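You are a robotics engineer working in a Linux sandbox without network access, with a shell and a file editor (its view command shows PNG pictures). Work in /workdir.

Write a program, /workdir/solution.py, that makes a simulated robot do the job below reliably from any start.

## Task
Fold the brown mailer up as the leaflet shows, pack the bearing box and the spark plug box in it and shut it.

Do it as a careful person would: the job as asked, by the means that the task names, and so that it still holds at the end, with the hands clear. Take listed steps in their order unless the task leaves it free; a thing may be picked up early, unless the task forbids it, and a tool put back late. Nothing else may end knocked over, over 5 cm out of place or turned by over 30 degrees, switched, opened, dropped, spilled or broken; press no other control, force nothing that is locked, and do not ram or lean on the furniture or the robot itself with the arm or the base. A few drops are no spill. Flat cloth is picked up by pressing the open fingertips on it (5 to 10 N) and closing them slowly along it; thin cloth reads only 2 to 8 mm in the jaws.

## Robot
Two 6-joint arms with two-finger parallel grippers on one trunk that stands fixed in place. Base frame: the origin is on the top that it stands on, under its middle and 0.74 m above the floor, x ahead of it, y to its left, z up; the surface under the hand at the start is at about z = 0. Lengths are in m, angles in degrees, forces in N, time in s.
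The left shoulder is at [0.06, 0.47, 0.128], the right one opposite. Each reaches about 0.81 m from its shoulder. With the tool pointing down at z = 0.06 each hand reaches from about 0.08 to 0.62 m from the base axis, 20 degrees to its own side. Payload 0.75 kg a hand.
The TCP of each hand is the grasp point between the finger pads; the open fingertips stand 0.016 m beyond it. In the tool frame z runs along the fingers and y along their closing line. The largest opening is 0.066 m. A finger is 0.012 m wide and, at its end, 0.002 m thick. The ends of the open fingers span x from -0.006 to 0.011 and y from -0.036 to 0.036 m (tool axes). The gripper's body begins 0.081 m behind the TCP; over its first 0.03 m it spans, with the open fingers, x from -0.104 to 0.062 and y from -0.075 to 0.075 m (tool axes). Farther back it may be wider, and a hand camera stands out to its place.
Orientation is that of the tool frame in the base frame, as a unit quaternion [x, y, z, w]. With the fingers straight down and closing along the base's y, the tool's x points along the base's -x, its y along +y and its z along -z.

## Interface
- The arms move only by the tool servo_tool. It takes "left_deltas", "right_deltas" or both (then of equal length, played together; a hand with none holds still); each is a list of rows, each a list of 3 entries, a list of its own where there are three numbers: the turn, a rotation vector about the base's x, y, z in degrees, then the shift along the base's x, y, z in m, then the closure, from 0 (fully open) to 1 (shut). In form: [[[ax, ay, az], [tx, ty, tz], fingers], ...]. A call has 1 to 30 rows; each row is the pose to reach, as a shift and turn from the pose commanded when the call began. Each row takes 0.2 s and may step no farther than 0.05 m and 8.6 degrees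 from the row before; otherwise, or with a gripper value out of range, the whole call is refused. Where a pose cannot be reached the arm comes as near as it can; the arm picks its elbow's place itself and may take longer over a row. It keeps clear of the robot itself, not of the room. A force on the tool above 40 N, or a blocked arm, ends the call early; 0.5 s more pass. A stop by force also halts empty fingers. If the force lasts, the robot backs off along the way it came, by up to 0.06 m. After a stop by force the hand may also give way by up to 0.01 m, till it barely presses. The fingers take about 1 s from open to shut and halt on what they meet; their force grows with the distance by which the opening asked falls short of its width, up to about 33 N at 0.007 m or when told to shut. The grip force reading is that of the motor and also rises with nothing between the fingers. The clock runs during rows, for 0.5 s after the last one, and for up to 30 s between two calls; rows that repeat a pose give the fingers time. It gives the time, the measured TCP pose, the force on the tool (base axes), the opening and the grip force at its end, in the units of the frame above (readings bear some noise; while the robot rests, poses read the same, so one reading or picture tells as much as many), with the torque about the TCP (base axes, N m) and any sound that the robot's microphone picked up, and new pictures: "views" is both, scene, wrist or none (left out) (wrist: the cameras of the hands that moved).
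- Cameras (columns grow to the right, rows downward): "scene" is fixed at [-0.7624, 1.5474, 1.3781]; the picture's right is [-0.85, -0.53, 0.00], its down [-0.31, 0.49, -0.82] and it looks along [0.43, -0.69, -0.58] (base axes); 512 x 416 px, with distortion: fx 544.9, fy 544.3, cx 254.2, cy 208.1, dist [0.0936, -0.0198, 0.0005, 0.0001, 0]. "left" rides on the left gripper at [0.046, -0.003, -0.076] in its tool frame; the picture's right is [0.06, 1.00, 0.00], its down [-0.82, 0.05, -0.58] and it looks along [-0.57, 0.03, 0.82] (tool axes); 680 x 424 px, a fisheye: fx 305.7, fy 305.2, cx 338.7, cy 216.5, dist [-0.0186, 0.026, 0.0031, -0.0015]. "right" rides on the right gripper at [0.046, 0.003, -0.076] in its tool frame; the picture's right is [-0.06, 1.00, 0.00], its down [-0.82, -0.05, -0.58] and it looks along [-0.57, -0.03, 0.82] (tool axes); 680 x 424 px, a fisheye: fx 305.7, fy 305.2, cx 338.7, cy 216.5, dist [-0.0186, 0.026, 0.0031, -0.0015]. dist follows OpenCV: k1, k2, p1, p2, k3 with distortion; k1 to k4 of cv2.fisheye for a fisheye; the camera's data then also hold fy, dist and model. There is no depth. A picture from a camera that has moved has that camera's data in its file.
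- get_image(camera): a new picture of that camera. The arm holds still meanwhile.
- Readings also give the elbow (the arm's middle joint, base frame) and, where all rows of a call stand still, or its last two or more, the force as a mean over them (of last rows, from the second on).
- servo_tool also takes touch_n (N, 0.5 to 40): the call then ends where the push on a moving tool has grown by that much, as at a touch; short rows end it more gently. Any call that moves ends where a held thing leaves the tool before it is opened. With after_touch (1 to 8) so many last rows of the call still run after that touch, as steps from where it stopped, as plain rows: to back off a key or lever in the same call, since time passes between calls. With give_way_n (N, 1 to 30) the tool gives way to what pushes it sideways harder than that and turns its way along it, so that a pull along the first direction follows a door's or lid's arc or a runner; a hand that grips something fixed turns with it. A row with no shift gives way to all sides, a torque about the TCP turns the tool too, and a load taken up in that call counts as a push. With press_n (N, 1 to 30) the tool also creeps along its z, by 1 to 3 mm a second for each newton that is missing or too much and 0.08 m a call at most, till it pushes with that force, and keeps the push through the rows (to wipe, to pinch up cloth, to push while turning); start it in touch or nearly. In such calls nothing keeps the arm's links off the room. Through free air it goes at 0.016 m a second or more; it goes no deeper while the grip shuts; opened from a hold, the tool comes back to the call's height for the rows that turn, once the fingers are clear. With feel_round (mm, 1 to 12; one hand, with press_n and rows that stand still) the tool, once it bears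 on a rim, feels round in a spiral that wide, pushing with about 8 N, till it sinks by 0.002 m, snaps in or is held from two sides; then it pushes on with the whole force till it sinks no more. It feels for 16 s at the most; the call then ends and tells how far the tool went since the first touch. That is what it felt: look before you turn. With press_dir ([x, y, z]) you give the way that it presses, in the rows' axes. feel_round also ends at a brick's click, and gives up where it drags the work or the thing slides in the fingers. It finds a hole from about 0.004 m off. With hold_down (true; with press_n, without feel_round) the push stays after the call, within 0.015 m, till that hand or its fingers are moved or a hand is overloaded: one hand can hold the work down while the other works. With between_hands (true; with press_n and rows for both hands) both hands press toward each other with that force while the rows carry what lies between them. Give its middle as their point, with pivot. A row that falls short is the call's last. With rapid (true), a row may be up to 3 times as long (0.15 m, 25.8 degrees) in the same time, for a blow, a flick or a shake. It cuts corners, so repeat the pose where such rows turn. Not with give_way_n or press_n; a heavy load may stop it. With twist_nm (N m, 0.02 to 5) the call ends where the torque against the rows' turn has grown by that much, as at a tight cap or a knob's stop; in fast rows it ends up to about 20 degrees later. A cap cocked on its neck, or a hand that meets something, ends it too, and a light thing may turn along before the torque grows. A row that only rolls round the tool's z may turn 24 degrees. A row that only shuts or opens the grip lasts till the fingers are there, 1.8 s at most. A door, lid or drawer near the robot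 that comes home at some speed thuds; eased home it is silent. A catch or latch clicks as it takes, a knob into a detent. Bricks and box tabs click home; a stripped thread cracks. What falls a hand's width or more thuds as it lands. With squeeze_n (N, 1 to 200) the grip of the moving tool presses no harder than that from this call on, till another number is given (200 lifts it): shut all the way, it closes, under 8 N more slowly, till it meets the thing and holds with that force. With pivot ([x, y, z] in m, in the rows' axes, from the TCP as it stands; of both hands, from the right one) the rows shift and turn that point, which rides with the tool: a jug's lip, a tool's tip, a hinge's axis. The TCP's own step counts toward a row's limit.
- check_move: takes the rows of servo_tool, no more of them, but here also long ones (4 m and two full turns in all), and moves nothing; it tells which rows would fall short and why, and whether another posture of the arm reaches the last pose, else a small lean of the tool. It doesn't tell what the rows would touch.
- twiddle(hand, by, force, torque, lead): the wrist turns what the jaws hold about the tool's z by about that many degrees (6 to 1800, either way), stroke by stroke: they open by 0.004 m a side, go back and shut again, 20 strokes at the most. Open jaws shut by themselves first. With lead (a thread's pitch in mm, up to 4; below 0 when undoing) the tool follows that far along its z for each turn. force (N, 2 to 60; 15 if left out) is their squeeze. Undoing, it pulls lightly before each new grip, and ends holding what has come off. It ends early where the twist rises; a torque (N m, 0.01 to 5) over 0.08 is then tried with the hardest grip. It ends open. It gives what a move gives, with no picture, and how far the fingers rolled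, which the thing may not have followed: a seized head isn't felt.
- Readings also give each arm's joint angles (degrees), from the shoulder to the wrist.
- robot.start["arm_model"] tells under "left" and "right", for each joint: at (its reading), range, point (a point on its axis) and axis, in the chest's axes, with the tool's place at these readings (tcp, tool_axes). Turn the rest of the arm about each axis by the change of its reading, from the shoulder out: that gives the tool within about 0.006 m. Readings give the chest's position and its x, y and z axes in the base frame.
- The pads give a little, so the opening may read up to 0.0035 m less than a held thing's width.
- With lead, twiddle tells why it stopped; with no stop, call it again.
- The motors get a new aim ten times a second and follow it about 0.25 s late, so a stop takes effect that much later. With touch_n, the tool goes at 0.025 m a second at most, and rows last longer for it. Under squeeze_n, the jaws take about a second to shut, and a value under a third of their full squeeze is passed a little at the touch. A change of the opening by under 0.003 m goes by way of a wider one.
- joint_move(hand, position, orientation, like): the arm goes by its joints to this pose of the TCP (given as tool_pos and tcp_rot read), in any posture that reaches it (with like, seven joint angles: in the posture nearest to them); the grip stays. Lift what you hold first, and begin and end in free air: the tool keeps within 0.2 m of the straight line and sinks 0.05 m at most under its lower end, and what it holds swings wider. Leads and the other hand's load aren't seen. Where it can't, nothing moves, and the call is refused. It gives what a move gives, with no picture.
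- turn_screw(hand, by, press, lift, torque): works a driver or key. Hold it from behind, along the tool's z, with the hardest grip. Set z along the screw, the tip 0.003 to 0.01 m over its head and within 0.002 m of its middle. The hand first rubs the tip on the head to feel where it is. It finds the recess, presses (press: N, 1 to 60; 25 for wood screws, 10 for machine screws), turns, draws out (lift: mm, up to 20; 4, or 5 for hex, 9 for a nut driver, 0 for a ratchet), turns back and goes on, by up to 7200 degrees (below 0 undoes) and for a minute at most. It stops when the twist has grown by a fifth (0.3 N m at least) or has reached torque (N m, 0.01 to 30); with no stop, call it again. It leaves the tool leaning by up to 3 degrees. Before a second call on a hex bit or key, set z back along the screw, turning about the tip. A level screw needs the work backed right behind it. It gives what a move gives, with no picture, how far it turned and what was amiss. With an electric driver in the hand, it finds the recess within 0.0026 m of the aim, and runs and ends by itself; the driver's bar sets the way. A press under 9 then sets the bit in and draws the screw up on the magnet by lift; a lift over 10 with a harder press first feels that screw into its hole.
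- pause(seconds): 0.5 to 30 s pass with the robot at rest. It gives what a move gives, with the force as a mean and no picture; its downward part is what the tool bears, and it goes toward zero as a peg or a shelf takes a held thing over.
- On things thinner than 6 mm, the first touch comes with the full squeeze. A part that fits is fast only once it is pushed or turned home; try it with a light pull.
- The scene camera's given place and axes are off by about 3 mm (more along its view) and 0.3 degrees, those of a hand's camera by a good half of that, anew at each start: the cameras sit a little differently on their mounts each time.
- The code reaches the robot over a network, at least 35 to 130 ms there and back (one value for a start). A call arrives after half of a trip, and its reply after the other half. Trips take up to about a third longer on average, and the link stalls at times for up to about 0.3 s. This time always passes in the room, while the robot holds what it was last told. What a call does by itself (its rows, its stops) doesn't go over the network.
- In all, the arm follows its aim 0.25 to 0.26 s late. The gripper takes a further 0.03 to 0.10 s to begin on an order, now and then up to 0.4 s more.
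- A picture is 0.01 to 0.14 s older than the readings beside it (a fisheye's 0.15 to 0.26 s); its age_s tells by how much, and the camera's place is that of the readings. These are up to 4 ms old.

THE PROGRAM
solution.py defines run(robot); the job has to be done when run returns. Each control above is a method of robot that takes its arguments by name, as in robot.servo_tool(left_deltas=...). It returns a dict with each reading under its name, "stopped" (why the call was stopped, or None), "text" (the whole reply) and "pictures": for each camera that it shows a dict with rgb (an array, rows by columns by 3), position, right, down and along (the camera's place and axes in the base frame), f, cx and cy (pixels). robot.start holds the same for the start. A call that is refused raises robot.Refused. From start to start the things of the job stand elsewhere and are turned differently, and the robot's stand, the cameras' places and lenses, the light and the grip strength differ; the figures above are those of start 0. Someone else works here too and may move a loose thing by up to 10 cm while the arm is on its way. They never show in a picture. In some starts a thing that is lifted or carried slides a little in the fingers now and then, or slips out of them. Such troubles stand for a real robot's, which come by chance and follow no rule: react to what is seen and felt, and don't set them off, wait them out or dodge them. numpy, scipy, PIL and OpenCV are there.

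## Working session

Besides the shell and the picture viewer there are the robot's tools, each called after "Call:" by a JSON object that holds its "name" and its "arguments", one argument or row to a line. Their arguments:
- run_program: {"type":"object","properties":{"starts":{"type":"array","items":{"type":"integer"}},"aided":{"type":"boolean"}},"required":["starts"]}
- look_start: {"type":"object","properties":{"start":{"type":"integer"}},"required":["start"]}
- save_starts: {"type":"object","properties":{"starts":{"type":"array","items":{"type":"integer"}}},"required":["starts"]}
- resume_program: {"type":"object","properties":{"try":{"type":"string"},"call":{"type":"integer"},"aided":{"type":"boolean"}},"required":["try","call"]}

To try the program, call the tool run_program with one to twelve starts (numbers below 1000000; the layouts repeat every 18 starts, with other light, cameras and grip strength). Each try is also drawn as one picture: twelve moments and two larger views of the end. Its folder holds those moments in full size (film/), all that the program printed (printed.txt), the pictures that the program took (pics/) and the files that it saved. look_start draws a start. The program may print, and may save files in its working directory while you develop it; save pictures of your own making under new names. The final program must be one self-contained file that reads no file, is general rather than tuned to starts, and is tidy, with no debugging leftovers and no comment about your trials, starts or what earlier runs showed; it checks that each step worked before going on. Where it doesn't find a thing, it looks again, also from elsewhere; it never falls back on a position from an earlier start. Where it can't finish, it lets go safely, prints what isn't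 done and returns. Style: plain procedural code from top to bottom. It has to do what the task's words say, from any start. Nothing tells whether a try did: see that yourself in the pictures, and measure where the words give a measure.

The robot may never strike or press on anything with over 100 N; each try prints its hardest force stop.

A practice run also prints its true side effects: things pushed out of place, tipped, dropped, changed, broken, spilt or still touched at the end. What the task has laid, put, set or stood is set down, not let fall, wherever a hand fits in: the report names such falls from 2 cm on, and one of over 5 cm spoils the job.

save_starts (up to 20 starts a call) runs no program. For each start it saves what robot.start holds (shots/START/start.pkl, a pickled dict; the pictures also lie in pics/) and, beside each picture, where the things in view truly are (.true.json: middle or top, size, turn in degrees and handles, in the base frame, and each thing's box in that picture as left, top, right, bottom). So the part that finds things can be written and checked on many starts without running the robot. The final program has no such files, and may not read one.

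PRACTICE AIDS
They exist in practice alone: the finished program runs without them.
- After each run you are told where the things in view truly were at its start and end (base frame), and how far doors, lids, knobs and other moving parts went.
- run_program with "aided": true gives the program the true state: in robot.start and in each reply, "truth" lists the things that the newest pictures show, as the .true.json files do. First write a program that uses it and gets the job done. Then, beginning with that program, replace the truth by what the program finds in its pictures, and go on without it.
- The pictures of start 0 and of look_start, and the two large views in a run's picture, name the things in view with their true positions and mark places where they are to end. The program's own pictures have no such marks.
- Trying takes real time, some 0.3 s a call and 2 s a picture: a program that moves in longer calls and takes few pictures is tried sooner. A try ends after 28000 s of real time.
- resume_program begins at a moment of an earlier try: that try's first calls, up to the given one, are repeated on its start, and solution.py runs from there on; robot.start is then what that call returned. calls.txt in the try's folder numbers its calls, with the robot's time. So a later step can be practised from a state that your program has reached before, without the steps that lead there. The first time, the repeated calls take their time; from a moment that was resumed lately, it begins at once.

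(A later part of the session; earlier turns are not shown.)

Call:
{"name": "run_program", "arguments": {
  "starts": [0,3,12,17],
  "aided": true
}}

```text
start 0: the program ran to its end; ended at 1438 s after 628 calls; force stops 0; side effects: none; picture: runs/074_start0/film.png
truly, at the start (base frame, m): brown mailer middle [0.187, 0.042, 0.002], turned -97.0 degrees; bearing box middle [0.244, -0.221, 0.009], turned 7.0 degrees; brown mailer inside top [0.191, 0.041, 0.003], turned -97.0 degrees; spark plug box middle [0.025, 0.25, 0.011], turned 33.0 degrees; brown mailer left back ear middle [0.287, 0.145, 0.002], turned to 0.0 degrees (shut 90.0, open 0.0); brown mailer left lid wing middle [0.374, 0.125, 0.002], turned to 0.0 degrees (shut 90.0, open 0.0); brown mailer right back ear middle [0.259, -0.083, 0.002], turned to 0.0 degrees (shut 90.0, open 0.0); brown mailer left wall top middle [0.207, 0.2, 0.002], turned to 0.0 degrees (shut 90.0, open 0.0); brown mailer left outer wall middle [0.202, 0.166, 0.002], turned to -0.0 degrees (shut 90.0, open 0.0); brown mailer left inner wall middle [0.211, 0.234, 0.002], turned to 0.0 degrees (shut 90.0, open 0.0); brown mailer right lid wing middle [0.348, -0.084, 0.002], turned to 0.0 degrees (shut 90.0, open 0.0); brown mailer right outer wall middle [0.172, -0.082, 0.002], turned to -0.0 degrees (shut 90.0, open 0.0); brown mailer right wall top middle [0.168, -0.117, 0.002], turned to 0.0 degrees (shut 90.0, open 0.0); brown mailer back wall middle [0.275, 0.031, 0.002], turned to -0.0 degrees (shut 90.0, open 0.0); brown mailer right inner wall middle [0.164, -0.151, 0.002], turned to 0.0 degrees (shut 90.0, open 0.0); brown mailer lid middle [0.361, 0.021, 0.002], turned to -0.0 degrees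 (shut 90.0, open 0.0)
truly, at the end (base frame, m): brown mailer middle [0.254, 0.0, 0.002], turned -90.0 degrees; bearing box middle [0.255, -0.021, 0.012], turned 90.0 degrees; brown mailer inside top [0.258, 0.0, 0.003], turned -90.0 degrees; spark plug box middle [0.251, 0.036, 0.014], turned 1.0 degrees; brown mailer left lid wing middle [0.293, 0.088, 0.12], turned to 76.4 degrees (shut 90.0, open 0.0); brown mailer right lid wing middle [0.292, -0.08, 0.12], turned to 95.6 degrees (shut 90.0, open 0.0); brown mailer left wall top middle [0.254, 0.091, 0.065], turned to 81.4 degrees (shut 90.0, open 0.0); brown mailer right wall top middle [0.253, -0.09, 0.065], turned to 82.6 degrees (shut 90.0, open 0.0); brown mailer tuck flap middle [0.317, 0.0, 0.202], turned to -0.5 degrees (shut 90.0, open 0.0); brown mailer left outer wall middle [0.254, 0.094, 0.033], turned to 89.6 degrees (shut 90.0, open 0.0); brown mailer left inner wall middle [0.254, 0.087, 0.035], turned to 97.9 degrees (shut 90.0, open 0.0); brown mailer right outer wall middle [0.253, -0.093, 0.033], turned to 89.6 degrees (shut 90.0, open 0.0); brown mailer right inner wall middle [0.253, -0.086, 0.034], turned to 96.7 degrees (shut 90.0, open 0.0); brown mailer lid middle [0.315, 0.0, 0.119], turned to 2.3 degrees (shut 90.0, open 0.0); brown mailer right back ear middle [0.287, -0.09, 0.033], turned to 89.5 degrees (shut 90.0, open 0.0); brown mailer front wall middle [0.198, 0.001, 0.033], turned to 90.7 degrees (shut 90.0, open 0.0)
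truly, parts that move: brown mailer left back ear turns from 90 (shut) to 0 (open) degrees: 0 at the start, -22.2 to 150.6 on the way, 89.5 at the end; brown mailer left lid wing turns from 90 (shut) to 0 (open) degrees: 0 at the start, 0 to 129.5 on the way, 76.4 at the end; brown mailer right back ear turns from 90 (shut) to 0 (open) degrees: 0 at the start, -22.2 to 149.1 on the way, 89.5 at the end; brown mailer left wall top turns from 90 (shut) to 0 (open) degrees: 0 at the start, -0.2 to 97.9 on the way, 81.4 at the end; brown mailer left outer wall turns from 90 (shut) to 0 (open) degrees: -0 at the start, -0.1 to 90.4 on the way, 89.6 at the end; brown mailer left inner wall turns from 90 (shut) to 0 (open) degrees: 0 at the start, 0 to 99.8 on the way, 97.9 at the end; brown mailer right lid wing turns from 90 (shut) to 0 (open) degrees: 0 at the start, 0 to 162.1 on the way, 95.6 at the end; brown mailer right outer wall turns from 90 (shut) to 0 (open) degrees: -0 at the start, -0.2 to 90.4 on the way, 89.6 at the end
Not done, with all that follows it: fold the left lid wing

start 3: the program ran to its end; ended at 1361 s after 609 calls; force stops 0; side effects: none; picture: runs/074_start3/film.png
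truly, at the start (base frame, m): brown mailer middle [0.171, 0.003, 0.002], turned -102.0 degrees; bearing box middle [0.237, -0.275, 0.009], turned -1.0 degrees; brown mailer inside top [0.175, 0.003, 0.003], turned -102.0 degrees; spark plug box middle [0.206, 0.303, 0.011], turned 139.0 degrees; brown mailer right lid wing middle [0.32, -0.136, 0.002], turned to 0.0 degrees (shut 90.0, open 0.0); brown mailer lid middle [0.342, -0.033, 0.002], turned to -0.0 degrees (shut 90.0, open 0.0); brown mailer right back ear middle [0.232, -0.127, 0.002], turned to 0.0 degrees (shut 90.0, open 0.0); brown mailer left lid wing middle [0.364, 0.069, 0.002], turned to 0.0 degrees (shut 90.0, open 0.0); brown mailer left back ear middle [0.28, 0.098, 0.002], turned to 0.0 degrees (shut 90.0, open 0.0); brown mailer tuck flap middle [0.423, -0.051, 0.002], turned to -0.0 degrees (shut 90.0, open 0.0); brown mailer back wall middle [0.257, -0.015, 0.002], turned to -0.0 degrees (shut 90.0, open 0.0); mailer leaflet middle [0.55, -0.058, 0.133], turned -97.0 degrees; brown mailer left inner wall middle [0.212, 0.193, 0.002], turned to 0.0 degrees (shut 90.0, open 0.0); brown mailer left wall top middle [0.205, 0.16, 0.002], turned to 0.0 degrees (shut 90.0, open 0.0); brown mailer right outer wall middle [0.145, -0.119, 0.002], turned to -0.0 degrees (shut 90.0, open 0.0); brown mailer left outer wall middle [0.197, 0.126, 0.002], turned to -0.0 degrees (shut 90.0, open 0.0)
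truly, at the end (base frame, m): brown mailer left wall top middle [0.252, 0.102, 0.065], turned to 81.1 degrees (shut 90.0, open 0.0); brown mailer right wall top middle [0.251, -0.078, 0.065], turned to 79.7 degrees (shut 90.0, open 0.0); brown mailer left front ear middle [0.216, 0.102, 0.035], turned to 89.9 degrees (shut 90.0, open 0.0); brown mailer right front ear middle [0.215, -0.078, 0.035], turned to 89.9 degrees (shut 90.0, open 0.0); brown mailer left outer wall middle [0.252, 0.105, 0.033], turned to 89.6 degrees (shut 90.0, open 0.0); brown mailer left lid wing middle [0.253, 0.092, 0.039], turned to 94.3 degrees (shut 90.0, open 0.0); brown mailer left inner wall middle [0.252, 0.098, 0.035], turned to 98.2 degrees (shut 90.0, open 0.0); brown mailer right outer wall middle [0.251, -0.082, 0.033], turned to 89.7 degrees (shut 90.0, open 0.0); brown mailer right lid wing middle [0.252, -0.069, 0.039], turned to 93.6 degrees (shut 90.0, open 0.0); brown mailer right inner wall middle [0.251, -0.075, 0.035], turned to 99.6 degrees (shut 90.0, open 0.0); brown mailer lid middle [0.252, 0.012, 0.062], turned to 91.2 degrees (shut 90.0, open 0.0); brown mailer front wall middle [0.191, 0.012, 0.033], turned to 82.9 degrees (shut 90.0, open 0.0); brown mailer tuck flap middle [0.197, 0.012, 0.032], turned to 88.2 degrees (shut 90.0, open 0.0); brown mailer back wall middle [0.307, 0.011, 0.033], turned to 91.1 degrees (shut 90.0, open 0.0); mailer leaflet middle [0.55, -0.058, 0.133], turned -97.0 degrees
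truly, parts that move: brown mailer right lid wing turns from 90 (shut) to 0 (open) degrees: 0 at the start, -0.1 to 161.3 on the way, 93.6 at the end; brown mailer lid turns from 90 (shut) to 0 (open) degrees: -0 at the start, -11.1 to 91.3 on the way, 91.2 at the end; brown mailer right back ear turns from 90 (shut) to 0 (open) degrees: 0 at the start, -22.2 to 149.1 on the way, 89.5 at the end; brown mailer left lid wing turns from 90 (shut) to 0 (open) degrees: 0 at the start, 0 to 164 on the way, 94.3 at the end; brown mailer left back ear turns from 90 (shut) to 0 (open) degrees: 0 at the start, -22.2 to 151.1 on the way, 89.5 at the end; brown mailer tuck flap turns from 90 (shut) to 0 (open) degrees: -0 at the start, -1.3 to 121.2 on the way, 88.2 at the end; brown mailer back wall turns from 90 (shut) to 0 (open) degrees: -0 at the start, -0 to 145.8 on the way, 91.1 at the end; brown mailer left inner wall turns from 90 (shut) to 0 (open) degrees: 0 at the start, 0 to 109.5 on the way, 98.2 at the end
The mailer is folded, packed and shut.

start 12: the program ran to its end; ended at 1449 s after 640 calls; force stops 0; side effects: none; picture: runs/074_start12/film.png
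truly, at the start (base frame, m): brown mailer middle [0.183, 0.089, 0.002], turned -106.0 degrees; bearing box middle [0.219, -0.258, 0.009], turned 106.0 degrees; brown mailer inside top [0.187, 0.088, 0.003], turned -106.0 degrees; spark plug box middle [0.281, 0.385, 0.011], turned -164.0 degrees; brown mailer right lid wing middle [0.322, -0.061, 0.002], turned to 0.0 degrees (shut 90.0, open 0.0); brown mailer lid middle [0.351, 0.04, 0.002], turned to -0.0 degrees (shut 90.0, open 0.0); brown mailer tuck flap middle [0.43, 0.017, 0.002], turned to -0.0 degrees (shut 90.0, open 0.0); brown mailer back wall middle [0.268, 0.065, 0.002], turned to -0.0 degrees (shut 90.0, open 0.0); brown mailer right back ear middle [0.234, -0.045, 0.002], turned to 0.0 degrees (shut 90.0, open 0.0); mailer leaflet middle [0.564, -0.034, 0.133], turned -97.0 degrees; brown mailer left lid wing middle [0.38, 0.141, 0.002], turned to 0.0 degrees (shut 90.0, open 0.0); brown mailer left back ear middle [0.298, 0.175, 0.002], turned to 0.0 degrees (shut 90.0, open 0.0); brown mailer right outer wall middle [0.148, -0.031, 0.002], turned to -0.0 degrees (shut 90.0, open 0.0); brown mailer right wall top middle [0.139, -0.064, 0.002], turned to 0.0 degrees (shut 90.0, open 0.0); brown mailer left inner wall middle [0.237, 0.276, 0.002], turned to 0.0 degrees (shut 90.0, open 0.0); brown mailer right inner wall middle [0.129, -0.097, 0.002], turned to 0.0 degrees (shut 90.0, open 0.0)
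truly, at the end (base frame, m): brown mailer left wall top middle [0.25, 0.101, 0.065], turned to 81.2 degrees (shut 90.0, open 0.0); brown mailer right wall top middle [0.247, -0.079, 0.065], turned to 86.2 degrees (shut 90.0, open 0.0); brown mailer left outer wall middle [0.25, 0.104, 0.033], turned to 89.6 degrees (shut 90.0, open 0.0); brown mailer left lid wing middle [0.251, 0.091, 0.039], turned to 96.1 degrees (shut 90.0, open 0.0); brown mailer left inner wall middle [0.25, 0.097, 0.035], turned to 98.0 degrees (shut 90.0, open 0.0); brown mailer right outer wall middle [0.247, -0.083, 0.033], turned to 89.6 degrees (shut 90.0, open 0.0); brown mailer right lid wing middle [0.248, -0.069, 0.039], turned to 95.1 degrees (shut 90.0, open 0.0); brown mailer right inner wall middle [0.247, -0.075, 0.034], turned to 93.2 degrees (shut 90.0, open 0.0); brown mailer lid middle [0.249, 0.011, 0.062], turned to 91.2 degrees (shut 90.0, open 0.0); brown mailer front wall middle [0.192, 0.012, 0.033], turned to 89.1 degrees (shut 90.0, open 0.0); brown mailer tuck flap middle [0.195, 0.012, 0.032], turned to 88.4 degrees (shut 90.0, open 0.0); brown mailer back wall middle [0.304, 0.01, 0.033], turned to 91.2 degrees (shut 90.0, open 0.0); mailer leaflet middle [0.564, -0.034, 0.133], turned -97.0 degrees
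truly, parts that move: brown mailer right lid wing turns from 90 (shut) to 0 (open) degrees: 0 at the start, -1.1 to 161.7 on the way, 95.1 at the end; brown mailer lid turns from 90 (shut) to 0 (open) degrees: -0 at the start, -11.9 to 91.3 on the way, 91.2 at the end; brown mailer tuck flap turns from 90 (shut) to 0 (open) degrees: -0 at the start, -3.1 to 116.4 on the way, 88.4 at the end; brown mailer back wall turns from 90 (shut) to 0 (open) degrees: -0 at the start, -0 to 145.7 on the way, 91.2 at the end; brown mailer right back ear turns from 90 (shut) to 0 (open) degrees: 0 at the start, -21.9 to 148.4 on the way, 89.5 at the end; brown mailer left lid wing turns from 90 (shut) to 0 (open) degrees: 0 at the start, 0 to 163 on the way, 96.1 at the end; brown mailer left back ear turns from 90 (shut) to 0 (open) degrees: 0 at the start, -21.9 to 150.3 on the way, 89.5 at the end; brown mailer right outer wall turns from 90 (shut) to 0 (open) degrees: -0 at the start, -0.2 to 90.5 on the way, 89.6 at the end
pack the spark plug box: find the spark plug box
The mailer is folded, packed and shut.

start 17: the program ran to its end; ended at 1415 s after 623 calls; force stops 0; side effects: none; picture: runs/074_start17/film.png
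truly, at the start (base frame, m): brown mailer middle [0.15, -0.007, 0.002], turned -106.0 degrees; bearing box middle [0.041, -0.313, 0.009], turned -63.0 degrees; brown mailer inside top [0.154, -0.008, 0.003], turned -106.0 degrees; spark plug box middle [0.116, 0.295, 0.011], turned 37.0 degrees; brown mailer left lid wing middle [0.346, 0.048, 0.002], turned to 0.0 degrees (shut 90.0, open 0.0); brown mailer right lid wing middle [0.29, -0.155, 0.002], turned to 0.0 degrees (shut 90.0, open 0.0); brown mailer left back ear middle [0.264, 0.081, 0.002], turned to 0.0 degrees (shut 90.0, open 0.0); brown mailer right back ear middle [0.203, -0.141, 0.002], turned to 0.0 degrees (shut 90.0, open 0.0); brown mailer lid middle [0.318, -0.054, 0.002], turned to -0.0 degrees (shut 90.0, open 0.0); brown mailer tuck flap middle [0.398, -0.076, 0.002], turned to -0.0 degrees (shut 90.0, open 0.0); mailer leaflet middle [0.555, 0.0, 0.133], turned -84.0 degrees; brown mailer back wall middle [0.235, -0.031, 0.002], turned to -0.0 degrees (shut 90.0, open 0.0); brown mailer left outer wall middle [0.183, 0.113, 0.002], turned to -0.0 degrees (shut 90.0, open 0.0); brown mailer left wall top middle [0.193, 0.147, 0.002], turned to 0.0 degrees (shut 90.0, open 0.0); brown mailer left inner wall middle [0.202, 0.18, 0.002], turned to 0.0 degrees (shut 90.0, open 0.0); brown mailer right outer wall middle [0.116, -0.128, 0.002], turned to -0.0 degrees (shut 90.0, open 0.0)
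truly, at the end (base frame, m): brown mailer left wall top middle [0.244, 0.104, 0.065], turned to 82.0 degrees (shut 90.0, open 0.0); brown mailer right wall top middle [0.24, -0.076, 0.065], turned to 81.7 degrees (shut 90.0, open 0.0); brown mailer left outer wall middle [0.244, 0.107, 0.033], turned to 89.6 degrees (shut 90.0, open 0.0); brown mailer left lid wing middle [0.245, 0.094, 0.039], turned to 95.2 degrees (shut 90.0, open 0.0); brown mailer left inner wall middle [0.243, 0.1, 0.034], turned to 97.2 degrees (shut 90.0, open 0.0); brown mailer right outer wall middle [0.24, -0.08, 0.033], turned to 89.6 degrees (shut 90.0, open 0.0); brown mailer right lid wing middle [0.242, -0.067, 0.039], turned to 92.5 degrees (shut 90.0, open 0.0); brown mailer right inner wall middle [0.24, -0.072, 0.035], turned to 97.5 degrees (shut 90.0, open 0.0); brown mailer lid middle [0.243, 0.014, 0.062], turned to 91.7 degrees (shut 90.0, open 0.0); brown mailer front wall middle [0.185, 0.015, 0.033], turned to 89.1 degrees (shut 90.0, open 0.0); brown mailer tuck flap middle [0.188, 0.015, 0.032], turned to 87.9 degrees (shut 90.0, open 0.0); brown mailer back wall middle [0.298, 0.013, 0.033], turned to 90.6 degrees (shut 90.0, open 0.0); mailer leaflet middle [0.556, 0.0, 0.133], turned -84.0 degrees
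truly, parts that move: brown mailer left lid wing turns from 90 (shut) to 0 (open) degrees: 0 at the start, 0 to 165 on the way, 95.2 at the end; brown mailer right lid wing turns from 90 (shut) to 0 (open) degrees: 0 at the start, -0.1 to 161.9 on the way, 92.5 at the end; brown mailer left back ear turns from 90 (shut) to 0 (open) degrees: 0 at the start, -21.7 to 151.2 on the way, 89.5 at the end; brown mailer right back ear turns from 90 (shut) to 0 (open) degrees: 0 at the start, -21.7 to 150.3 on the way, 89.5 at the end; brown mailer lid turns from 90 (shut) to 0 (open) degrees: -0 at the start, -12.4 to 91.8 on the way, 91.7 at the end; brown mailer tuck flap turns from 90 (shut) to 0 (open) degrees: -0 at the start, -2.7 to 123.9 on the way, 87.9 at the end; brown mailer back wall turns from 90 (shut) to 0 (open) degrees: -0 at the start, -0 to 145.6 on the way, 90.6 at the end; brown mailer left outer wall turns from 90 (shut) to 0 (open) degrees: -0 at the start, -0.1 to 90.5 on the way, 89.6 at the end
The mailer is folded, packed and shut.
```

```bash
cd /workdir; cp -r src old/s074; cat runs/074_start0/log.txt | cut -c1-150
```

```text
    find_boxes bb 15 (245,-217,7) e(1,4,0) [0.0, 0.89, 0.97]
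    find_boxes spb 19 (19,259,48) e(-6,9,15) [0.59, 0.84]
> move the bearing box aside put_aside ck 19
    look_at_box bb 21 (246,-218,7) e(2,3,0) [0.96]
    look_at_box bb 32 (209,-346,0) e(3,3,0) [0.95]
> move the spark plug box aside put_aside ck 32
    look_at_box spb 34 (22,252,34) e(-3,2,1) [0.95]
    look_at_box spb 36 (22,252,34) e(-3,2,1) [0.95]
    look_at_box spb 48 (208,345,0) e(-4,3,1) [0.94]
> fold the back wall start_back_wall ck 48
  slide_blank n=58 t=117 (115,51,-91) e(-2,-1,0.3) [2% 292/295] 
      .prise_l r66 [0 0 0 0 0 0] tip 90 188 1 F 9 8 3 op 61/4 M 2 1 2 t0
      .prise_l r69 [8 0 0 1 0 0] tip 95 155 114 F -13 4 1 op 59/0 M 1 -1 2 t0
  start_back_wall n=86 t=189 (114,52,-91) e(-3,-1,1.1) [2% 273/278] bw=32 lid=12
> fold the front wall raise_front_wall ck 86
  slide_blank n=95 t=211 (203,51,-90) e(-3,-1,0.7) [2% 290/293] lid=9?
      .raise_f r105 [10 -1 0 1 0 28] tip 27 102 13 F 3 -2 0 op 0/26 M 4 4 18 t16
      .raise_f l107 [10 -1 0 1 0 28] tip -66 -75 21 F 5 -2 -3 op 66/0 M 4 4 18 t16
      .raise_f r109 [10 -1 0 1 0 28] tip 38 80 56 F -2 1 -4 op 0/25 M 4 6 22 t20
      .raise_f l115 [10 -1 0 1 145 28] tip -68 -10 35 F -6 -12 12 op 30/2 M 4 2 2 t0
      .raise_f l118 [10 -1 0 1 87 28] tip -64 -61 54 F 1 -1 -1 op 41/0 M 4 2 2 t0
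  raise_front_wall n=125 t=291 (204,50,-90) e(-4,-1,0.6) [2% 326/332] fw=87 lfe=-12 rfe=-13
> fold the back wall raise_back_wall ck 125
  slide_blank n=134 t=312 (211,69,-90) e(-3,-1,0.8) [2% 329/339] bw=29
  raise_back_wall n=150 t=374 (210,70,-90) e(-4,-1,0.9) [2% 357/372] bw=88? lbe=-10 rbe=-9?
> fold the right back ear fold_ear ck 150
  slide_blank n=159 t=397 (251,-0,-90) e(-4,-0,0.5) [2% 335/346] bw=84?
  fold_ear n=175 t=452 (251,-0,-90) e(-4,-1,0.6) [2% 323/336] bw=77? rbe=87
> fold the right front ear fold_ear ck 175
  fold_ear n=191 t=508 (252,-0,-90) e(-4,-0,0.5) [2% 354/367] fw=77? rfe=87
> fold the left back ear fold_ear ck 191
  fold_ear n=208 t=565 (252,-0,-90) e(-4,-0,0.5) [2% 358/364] lbe=87
> fold the left front ear fold_ear ck 208
  fold_ear n=225 t=622 (252,-1,-90) e(-3,-0,0.6) [2% 351/355] lfe=89
> lock the right side lock_side ck 225
> fold the right outer wall raise_side ck 225
      .raise_s l229 [0 0 0 89 87 77 75 12] tip -22 -65 37 F 0 -1 1 op 2/33 M 3 0 2 t0
      .raise_s l236 [0 0 0 89 87 90 75 12] tip -21 -42 69 F 6 4 3 op 2/33 M 5 2 18 t16
      .raise_s r238 [0 0 0 89 87 90 75 12] tip 184 -30 24 F 2 2 -2 op 66/0 M 4 2 17 t16
      .raise_s l240 [6 3 2 89 87 90 75 12] tip -23 -55 38 F 4 4 18 op 2/33 M 3 2 2 t0
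      .raise_s r242 [14 7 7 89 87 90 75 12] tip 178 -31 54 F -1 5 -3 op 66/0 M 3 2 2 t0
      .raise_s r244 [29 11 10 89 87 90 75 12] tip 155 -31 87 F -1 4 -2 op 66/0 M 3 2 2 t0
      .raise_s r246 [56 7 6 89 87 90 75 12] tip 132 -30 106 F 3 0 -2 op 35/0 M 3 2 2 t0
      .raise_s r248 [74 6 6 89 87 90 75 12] tip 102 -30 112 F 7 -2 -1 op 31/0 M 3 2 2 t0
      .raise_s r250 [90 9 7 90 90 90 75 12] tip 72 -29 109 F 4 -4 -2 op 31/1 M 3 2 2 t0
      .raise_s r253 [49 1 1 89 87 90 75 12] tip 155 -33 94 F 0 -2 -3 op 62/0 M 3 2 2 t0
      .raise_s r255 [49 1 1 89 87 90 75 12] tip 204 -25 185 F 0 0 -2 op 62/0 M 3 2 2 t0
  raise_side n=261 t=681 (254,-2,-90) e(-3,-0,0.8) [2% 344/350] fw=87? row=48
      .erect_b l270 [10 -1 1 1 88 76] tip -71 73 81 F 4 2 0 op 2/33 M 4 0 2 t0
      .erect_b l272 [-12 -1 1 1 88 92] tip -71 57 83 F 0 4 0 op 2/33 M 4 -1 2 t0
      .erect_b l274 [-2 -1 0 1 88 86] tip -70 61 84 F 1 0 2 op 8/0 M 4 -1 2 t0
      .erect_b l276 [-2 -1 0 1 88 86] tip -70 61 84 F 0 2 3 op 40/0 M 4 -1 2 t0
  erect_back_wall n=282 t=725 (253,-2,-90) e(-4,0,1.0) [2% 350/362] bw=86? lid=-2?
      .roll_si r290 [87 4 4 89 89 88 86 -2] tip 124 -15 83 F 2 1 -1 op 40/0 M 3 0 2 t0
      .roll_si r292 [90 23 10 90 91 88 86 -2] tip 105 -15 78 F 3 2 3 op 39/0 M 3 0 2 t0
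      .roll_si r294 [90 47 10 90 91 88 86 -2] tip 98 -15 72 F 1 2 6 op 39/0 M 3 0 2 t0
      .roll_si r296 [88 89 9 89 89 88 86 -2] tip 97 -16 60 F 1 1 2 op 40/0 M 3 0 2 t0
      .roll_si r298 [88 98 33 89 90 88 86 -2] tip 98 -16 52 F 3 0 5 op 40/1 M 3 0 2 t0
      .roll_si r300 [89 98 63 89 89 88 86 -2] tip 100 -16 42 F -8 0 8 op 41/4 M 3 0 2 t0
      .roll_si r303 [89 97 53 89 89 88 86 -2] tip 86 -15 27 F -3 2 3 op 40/1 M 3 0 2 t0
      .roll_si r305 [88 92 52 89 89 88 86 -2] tip 79 -14 30 F -1 1 0 op 33/0 M 3 0 2 t0
    316  stopped in row 4 (right hand): the held thing left the tool; the commanded pose is now the measured one
    322 click, click 
  lock_side n=331 t=822 (253,-2,-90) e(-3,-1,1.1) [2% 331/363] rbe=82/90 row=84/90 rwt=75/81 riw=87/98
> lock the left side lock_side ck 331
> fold the left outer wall raise_side ck 331
      .raise_s r336 [0 1 0 90 88 87 86 -1] tip 22 -59 38 F 1 -1 0 op 2/34 M 3 -1 2 t0
      .raise_s r342 [0 1 0 90 88 89 86 -1] tip 22 -41 68 F 1 0 1 op 2/33 M 3 3 17 t16
      .raise_s l344 [2 1 0 90 88 89 86 -1] tip -183 -29 26 F -1 -2 2 op 64/1 M 3 3 17 t16
      .raise_s r346 [7 4 3 90 88 91 86 -1] tip 23 -55 38 F -2 2 13 op 2/33 M 3 2 3 t2
      .raise_s l348 [15 8 7 90 88 91 86 -1] tip -177 -31 54 F 3 6 -2 op 64/1 M 3 2 3 t2
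      .raise_s l350 [32 9 8 90 88 91 86 -1] tip -155 -31 88 F 2 4 0 op 64/0 M 3 2 3 t2
      .raise_s l352 [57 7 6 90 88 91 86 -1] tip -132 -30 106 F -3 -1 -2 op 35/0 M 4 1 3 t2
      .raise_s l354 [77 6 5 90 88 91 86 -1] tip -100 -29 114 F 0 0 1 op 31/0 M 4 1 3 t2
      .raise_s l356 [90 10 8 90 90 91 86 -1] tip -73 -29 110 F -3 1 0 op 31/0 M 4 1 3 t1
      .raise_s l359 [49 1 1 90 88 91 86 -1] tip -155 -32 92 F 1 1 -3 op 62/0 M 4 1 3 t1
      .raise_s l361 [49 1 1 90 88 91 86 -1] tip -203 -24 186 F 3 1 -2 op 62/0 M 4 1 3 t1
  raise_side n=367 t=882 (253,-1,-90) e(-3,-0,0.3) [2% 335/347] fw=90? low=48 lwt=9/1 liw=-6/1
      .roll_si l374 [89 4 4 90 89 91 86 -1] tip -122 -15 84 F 3 2 3 op 40/0 M 2 0 2 t0
      .roll_si l376 [90 28 10 90 90 91 86 -1] tip -104 -15 79 F -2 2 4 op 39/0 M 2 0 2 t0
      .roll_si l378 [90 51 10 90 91 91 86 -1] tip -98 -16 72 F 2 2 5 op 40/0 M 2 0 2 t0
      .roll_si l380 [88 89 9 90 89 91 86 -1] tip -97 -16 60 F 1 2 3 op 40/1 M 2 0 2 t0
      .roll_si l382 [88 97 39 89 89 91 86 -1] tip -99 -16 51 F -6 -1 2 op 40/3 M 2 0 2 t0
      .roll_si l384 [89 98 63 90 90 91 86 -1] tip -101 -17 40 F 6 -1 6 op 41/3 M 2 0 2 t0
      .roll_si l387 [89 94 53 90 89 91 86 -1] tip -86 -15 26 F 6 2 4 op 40/0 M 2 0 2 t0
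      .roll_si l389 [90 93 52 90 90 91 86 -1] tip -80 -15 28 F 1 0 0 op 33/2 M 2 0 2 t0
    394  stopped in row 4 (left hand): the held thing left the tool; the commanded pose is now the measured one
    395 click, click 
  lock_side n=410 t=962 (252,2,-90) e(-4,-1,1.0) [2% 348/361] low=89 lwt=65/82 liw=88/98
> pack the bearing box pack ck 410
    look_at_box bb 412 (210,-346,0) e(4,3,0) [0.95]
    look_at_box bb 427 NOT FOUND [0.76]
    find_boxes bb 430 NOT FOUND [0.0, 0.58]
    find_boxes bb 434 (255,-25,0) e(2,-1,1) [0.0, 0.95, 0.0, 0.76]
  pack n=437 t=1023 (252,2,-90) e(-4,-1,1.0) [2% 329/343] 
> pack the spark plug box pack ck 437
    look_at_box spb 439 (208,345,0) e(-4,3,1) [0.94]
    look_at_box spb 452 NOT FOUND [0.57]
    find_boxes spb 455 NOT FOUND [0.48]
    find_boxes spb 459 NOT FOUND [0.62, 0.63]
    find_boxes spb 462 (256,43,7) e(4,10,8) [0.73, 0.81]
  pack n=465 t=1084 (254,1,-90) e(-4,-0,0.9) [2% 333/345] 
> fold the right lid wing bend_wing ck 465
      .bend_wi r474 [0 -1 0 1 91 86] tip 112 66 128 F 1 -2 -1 op 4/0 M 5 0 2 t0
      .bend_wi r477 [-3 -1 0 108 91 86] tip 71 42 131 F 21 -6 -8 op 5/2 M 5 1 4 t1
      .bend_wi r480 [-1 -1 0 60 91 86] tip 94 41 125 F -4 2 -2 op 12/0 M 5 1 2 t0
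      .bend_wi r482 [-1 -1 0 60 91 86] tip 94 41 125 F -4 2 -1 op 30/0 M 5 1 2 t0
  bend_wing n=489 t=1132 (255,-1,-90) e(-4,-0,0.2) [2% 339/351] rlw=60
> fold the right lid wing flatten_wing ck 489
      .flatten r496 [-1 -1 0 60 91 86] tip 119 75 119 F 2 -2 0 op 66/0 M 4 0 2 t0
      .flatten r498 [-3 -1 0 123 91 86] tip 65 65 120 F 3 -2 0 op 66/0 M 4 0 2 t0
    499  stopped in row 17 (right hand): the held thing left the tool; the commanded pose is now the measured one
      .flatten r502 [0 -1 0 162 91 86] tip 47 59 117 F 2 -2 0 op 16/2 M 4 0 2 t0
      .flatten r505 [-1 -1 0 96 91 86] tip 46 36 116 F -4 2 -1 op 64/0 M 4 0 2 t0
  flatten_wing n=512 t=1183 (255,-4,-90) e(-4,-0,0.3) [2% 339/352] lid=1? rlw=94
> fold the left lid wing bend_wing ck 512
      .bend_wi l522 [1 -1 1 96 91 86] tip -113 64 129 F -3 -2 -2 op 4/0 M 4 0 2 t0
      .bend_wi l525 [-4 -1 107 96 91 86] tip -70 40 130 F -4 -1 -1 op 5/2 M 4 0 4 t1
      .bend_wi l528 [-2 -1 60 96 91 86] tip -94 39 125 F 0 0 -3 op 12/0 M 4 0 2 t0
      .bend_wi l530 [-2 -1 60 96 91 86] tip -94 39 125 F 6 2 -1 op 30/0 M 4 0 2 t0
  bend_wing n=537 t=1233 (255,-3,-90) e(-4,0,0.2) [2% 355/369] lid=-2? llw=60
> fold the left lid wing flatten_wing ck 537
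      .flatten l544 [-2 0 60 96 91 86] tip -119 76 120 F -1 1 1 op 66/0 M 3 1 2 t0
      .flatten l546 [-3 0 124 96 91 86] tip -64 67 121 F 0 4 2 op 66/0 M 3 1 2 t0
      .flatten l548 [-5 0 129 96 91 86] tip -45 57 114 F 2 -2 0 op 43/30 M 4 5 2 t0
      .flatten l551 [3 0 76 96 91 86] tip -48 38 114 F 1 2 -3 op 64/1 M 3 3 2 t0
  flatten_wing n=558 t=1281 (256,-1,-90) e(-4,-0,0.8) [2% 352/360] lid=2? llw=77
> fold the left lid wing flatten_wing ck 558
      .flatten l565 [2 0 76 96 91 86] tip -110 63 118 F -2 0 0 op 64/0 M 3 0 2 t0
      .flatten l567 [-2 0 123 96 91 86] tip -64 64 120 F 0 4 1 op 64/1 M 3 0 2 t0
      .flatten l569 [-4 0 124 96 91 86] tip -46 54 114 F 2 -3 0 op 46/30 M 4 4 2 t0
      .flatten l572 [5 0 76 96 91 86] tip -47 34 115 F 2 5 -2 op 64/0 M 3 2 2 t0
  flatten_wing n=579 t=1329 (255,1,-90) e(-4,-0,1.0) [2% 347/358] 
> fold the left lid wing flatten_wing ck 579
      .flatten l587 [2 0 76 96 91 86] tip -110 62 120 F -1 0 0 op 64/0 M 2 0 2 t0
      .flatten l589 [-2 0 124 96 91 86] tip -65 63 119 F -2 0 -1 op 64/0 M 2 0 2 t0
      .flatten l591 [-4 0 124 96 91 86] tip -46 53 115 F 3 1 0 op 46/30 M 4 4 2 t0
      .flatten l594 [5 0 76 96 91 86] tip -47 34 115 F 1 3 -3 op 64/0 M 3 2 2 t0
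  flatten_wing n=601 t=1378 (254,3,-90) e(-4,0,0.2) [2% 348/360] 
> fold the left lid wing flatten_wing ck 601
      .flatten l608 [2 0 76 96 91 86] tip -110 62 119 F -1 0 1 op 64/0 M 3 0 2 t0
      .flatten l610 [-2 0 123 96 91 86] tip -65 63 119 F -4 -5 -2 op 64/0 M 3 0 2 t0
      .flatten l612 [-3 0 124 96 91 86] tip -46 53 116 F 3 -2 0 op 46/28 M 5 4 2 t0
      .flatten l615 [6 0 76 96 91 86] tip -47 34 115 F 5 7 -3 op 64/0 M 4 2 2 t0
  flatten_wing n=622 t=1427 (253,4,-90) e(-4,-1,0.5) [2% 350/362] 
!! Not done, with all that follows it: fold the left lid wing
END 628 real 1626 cpu 31
```

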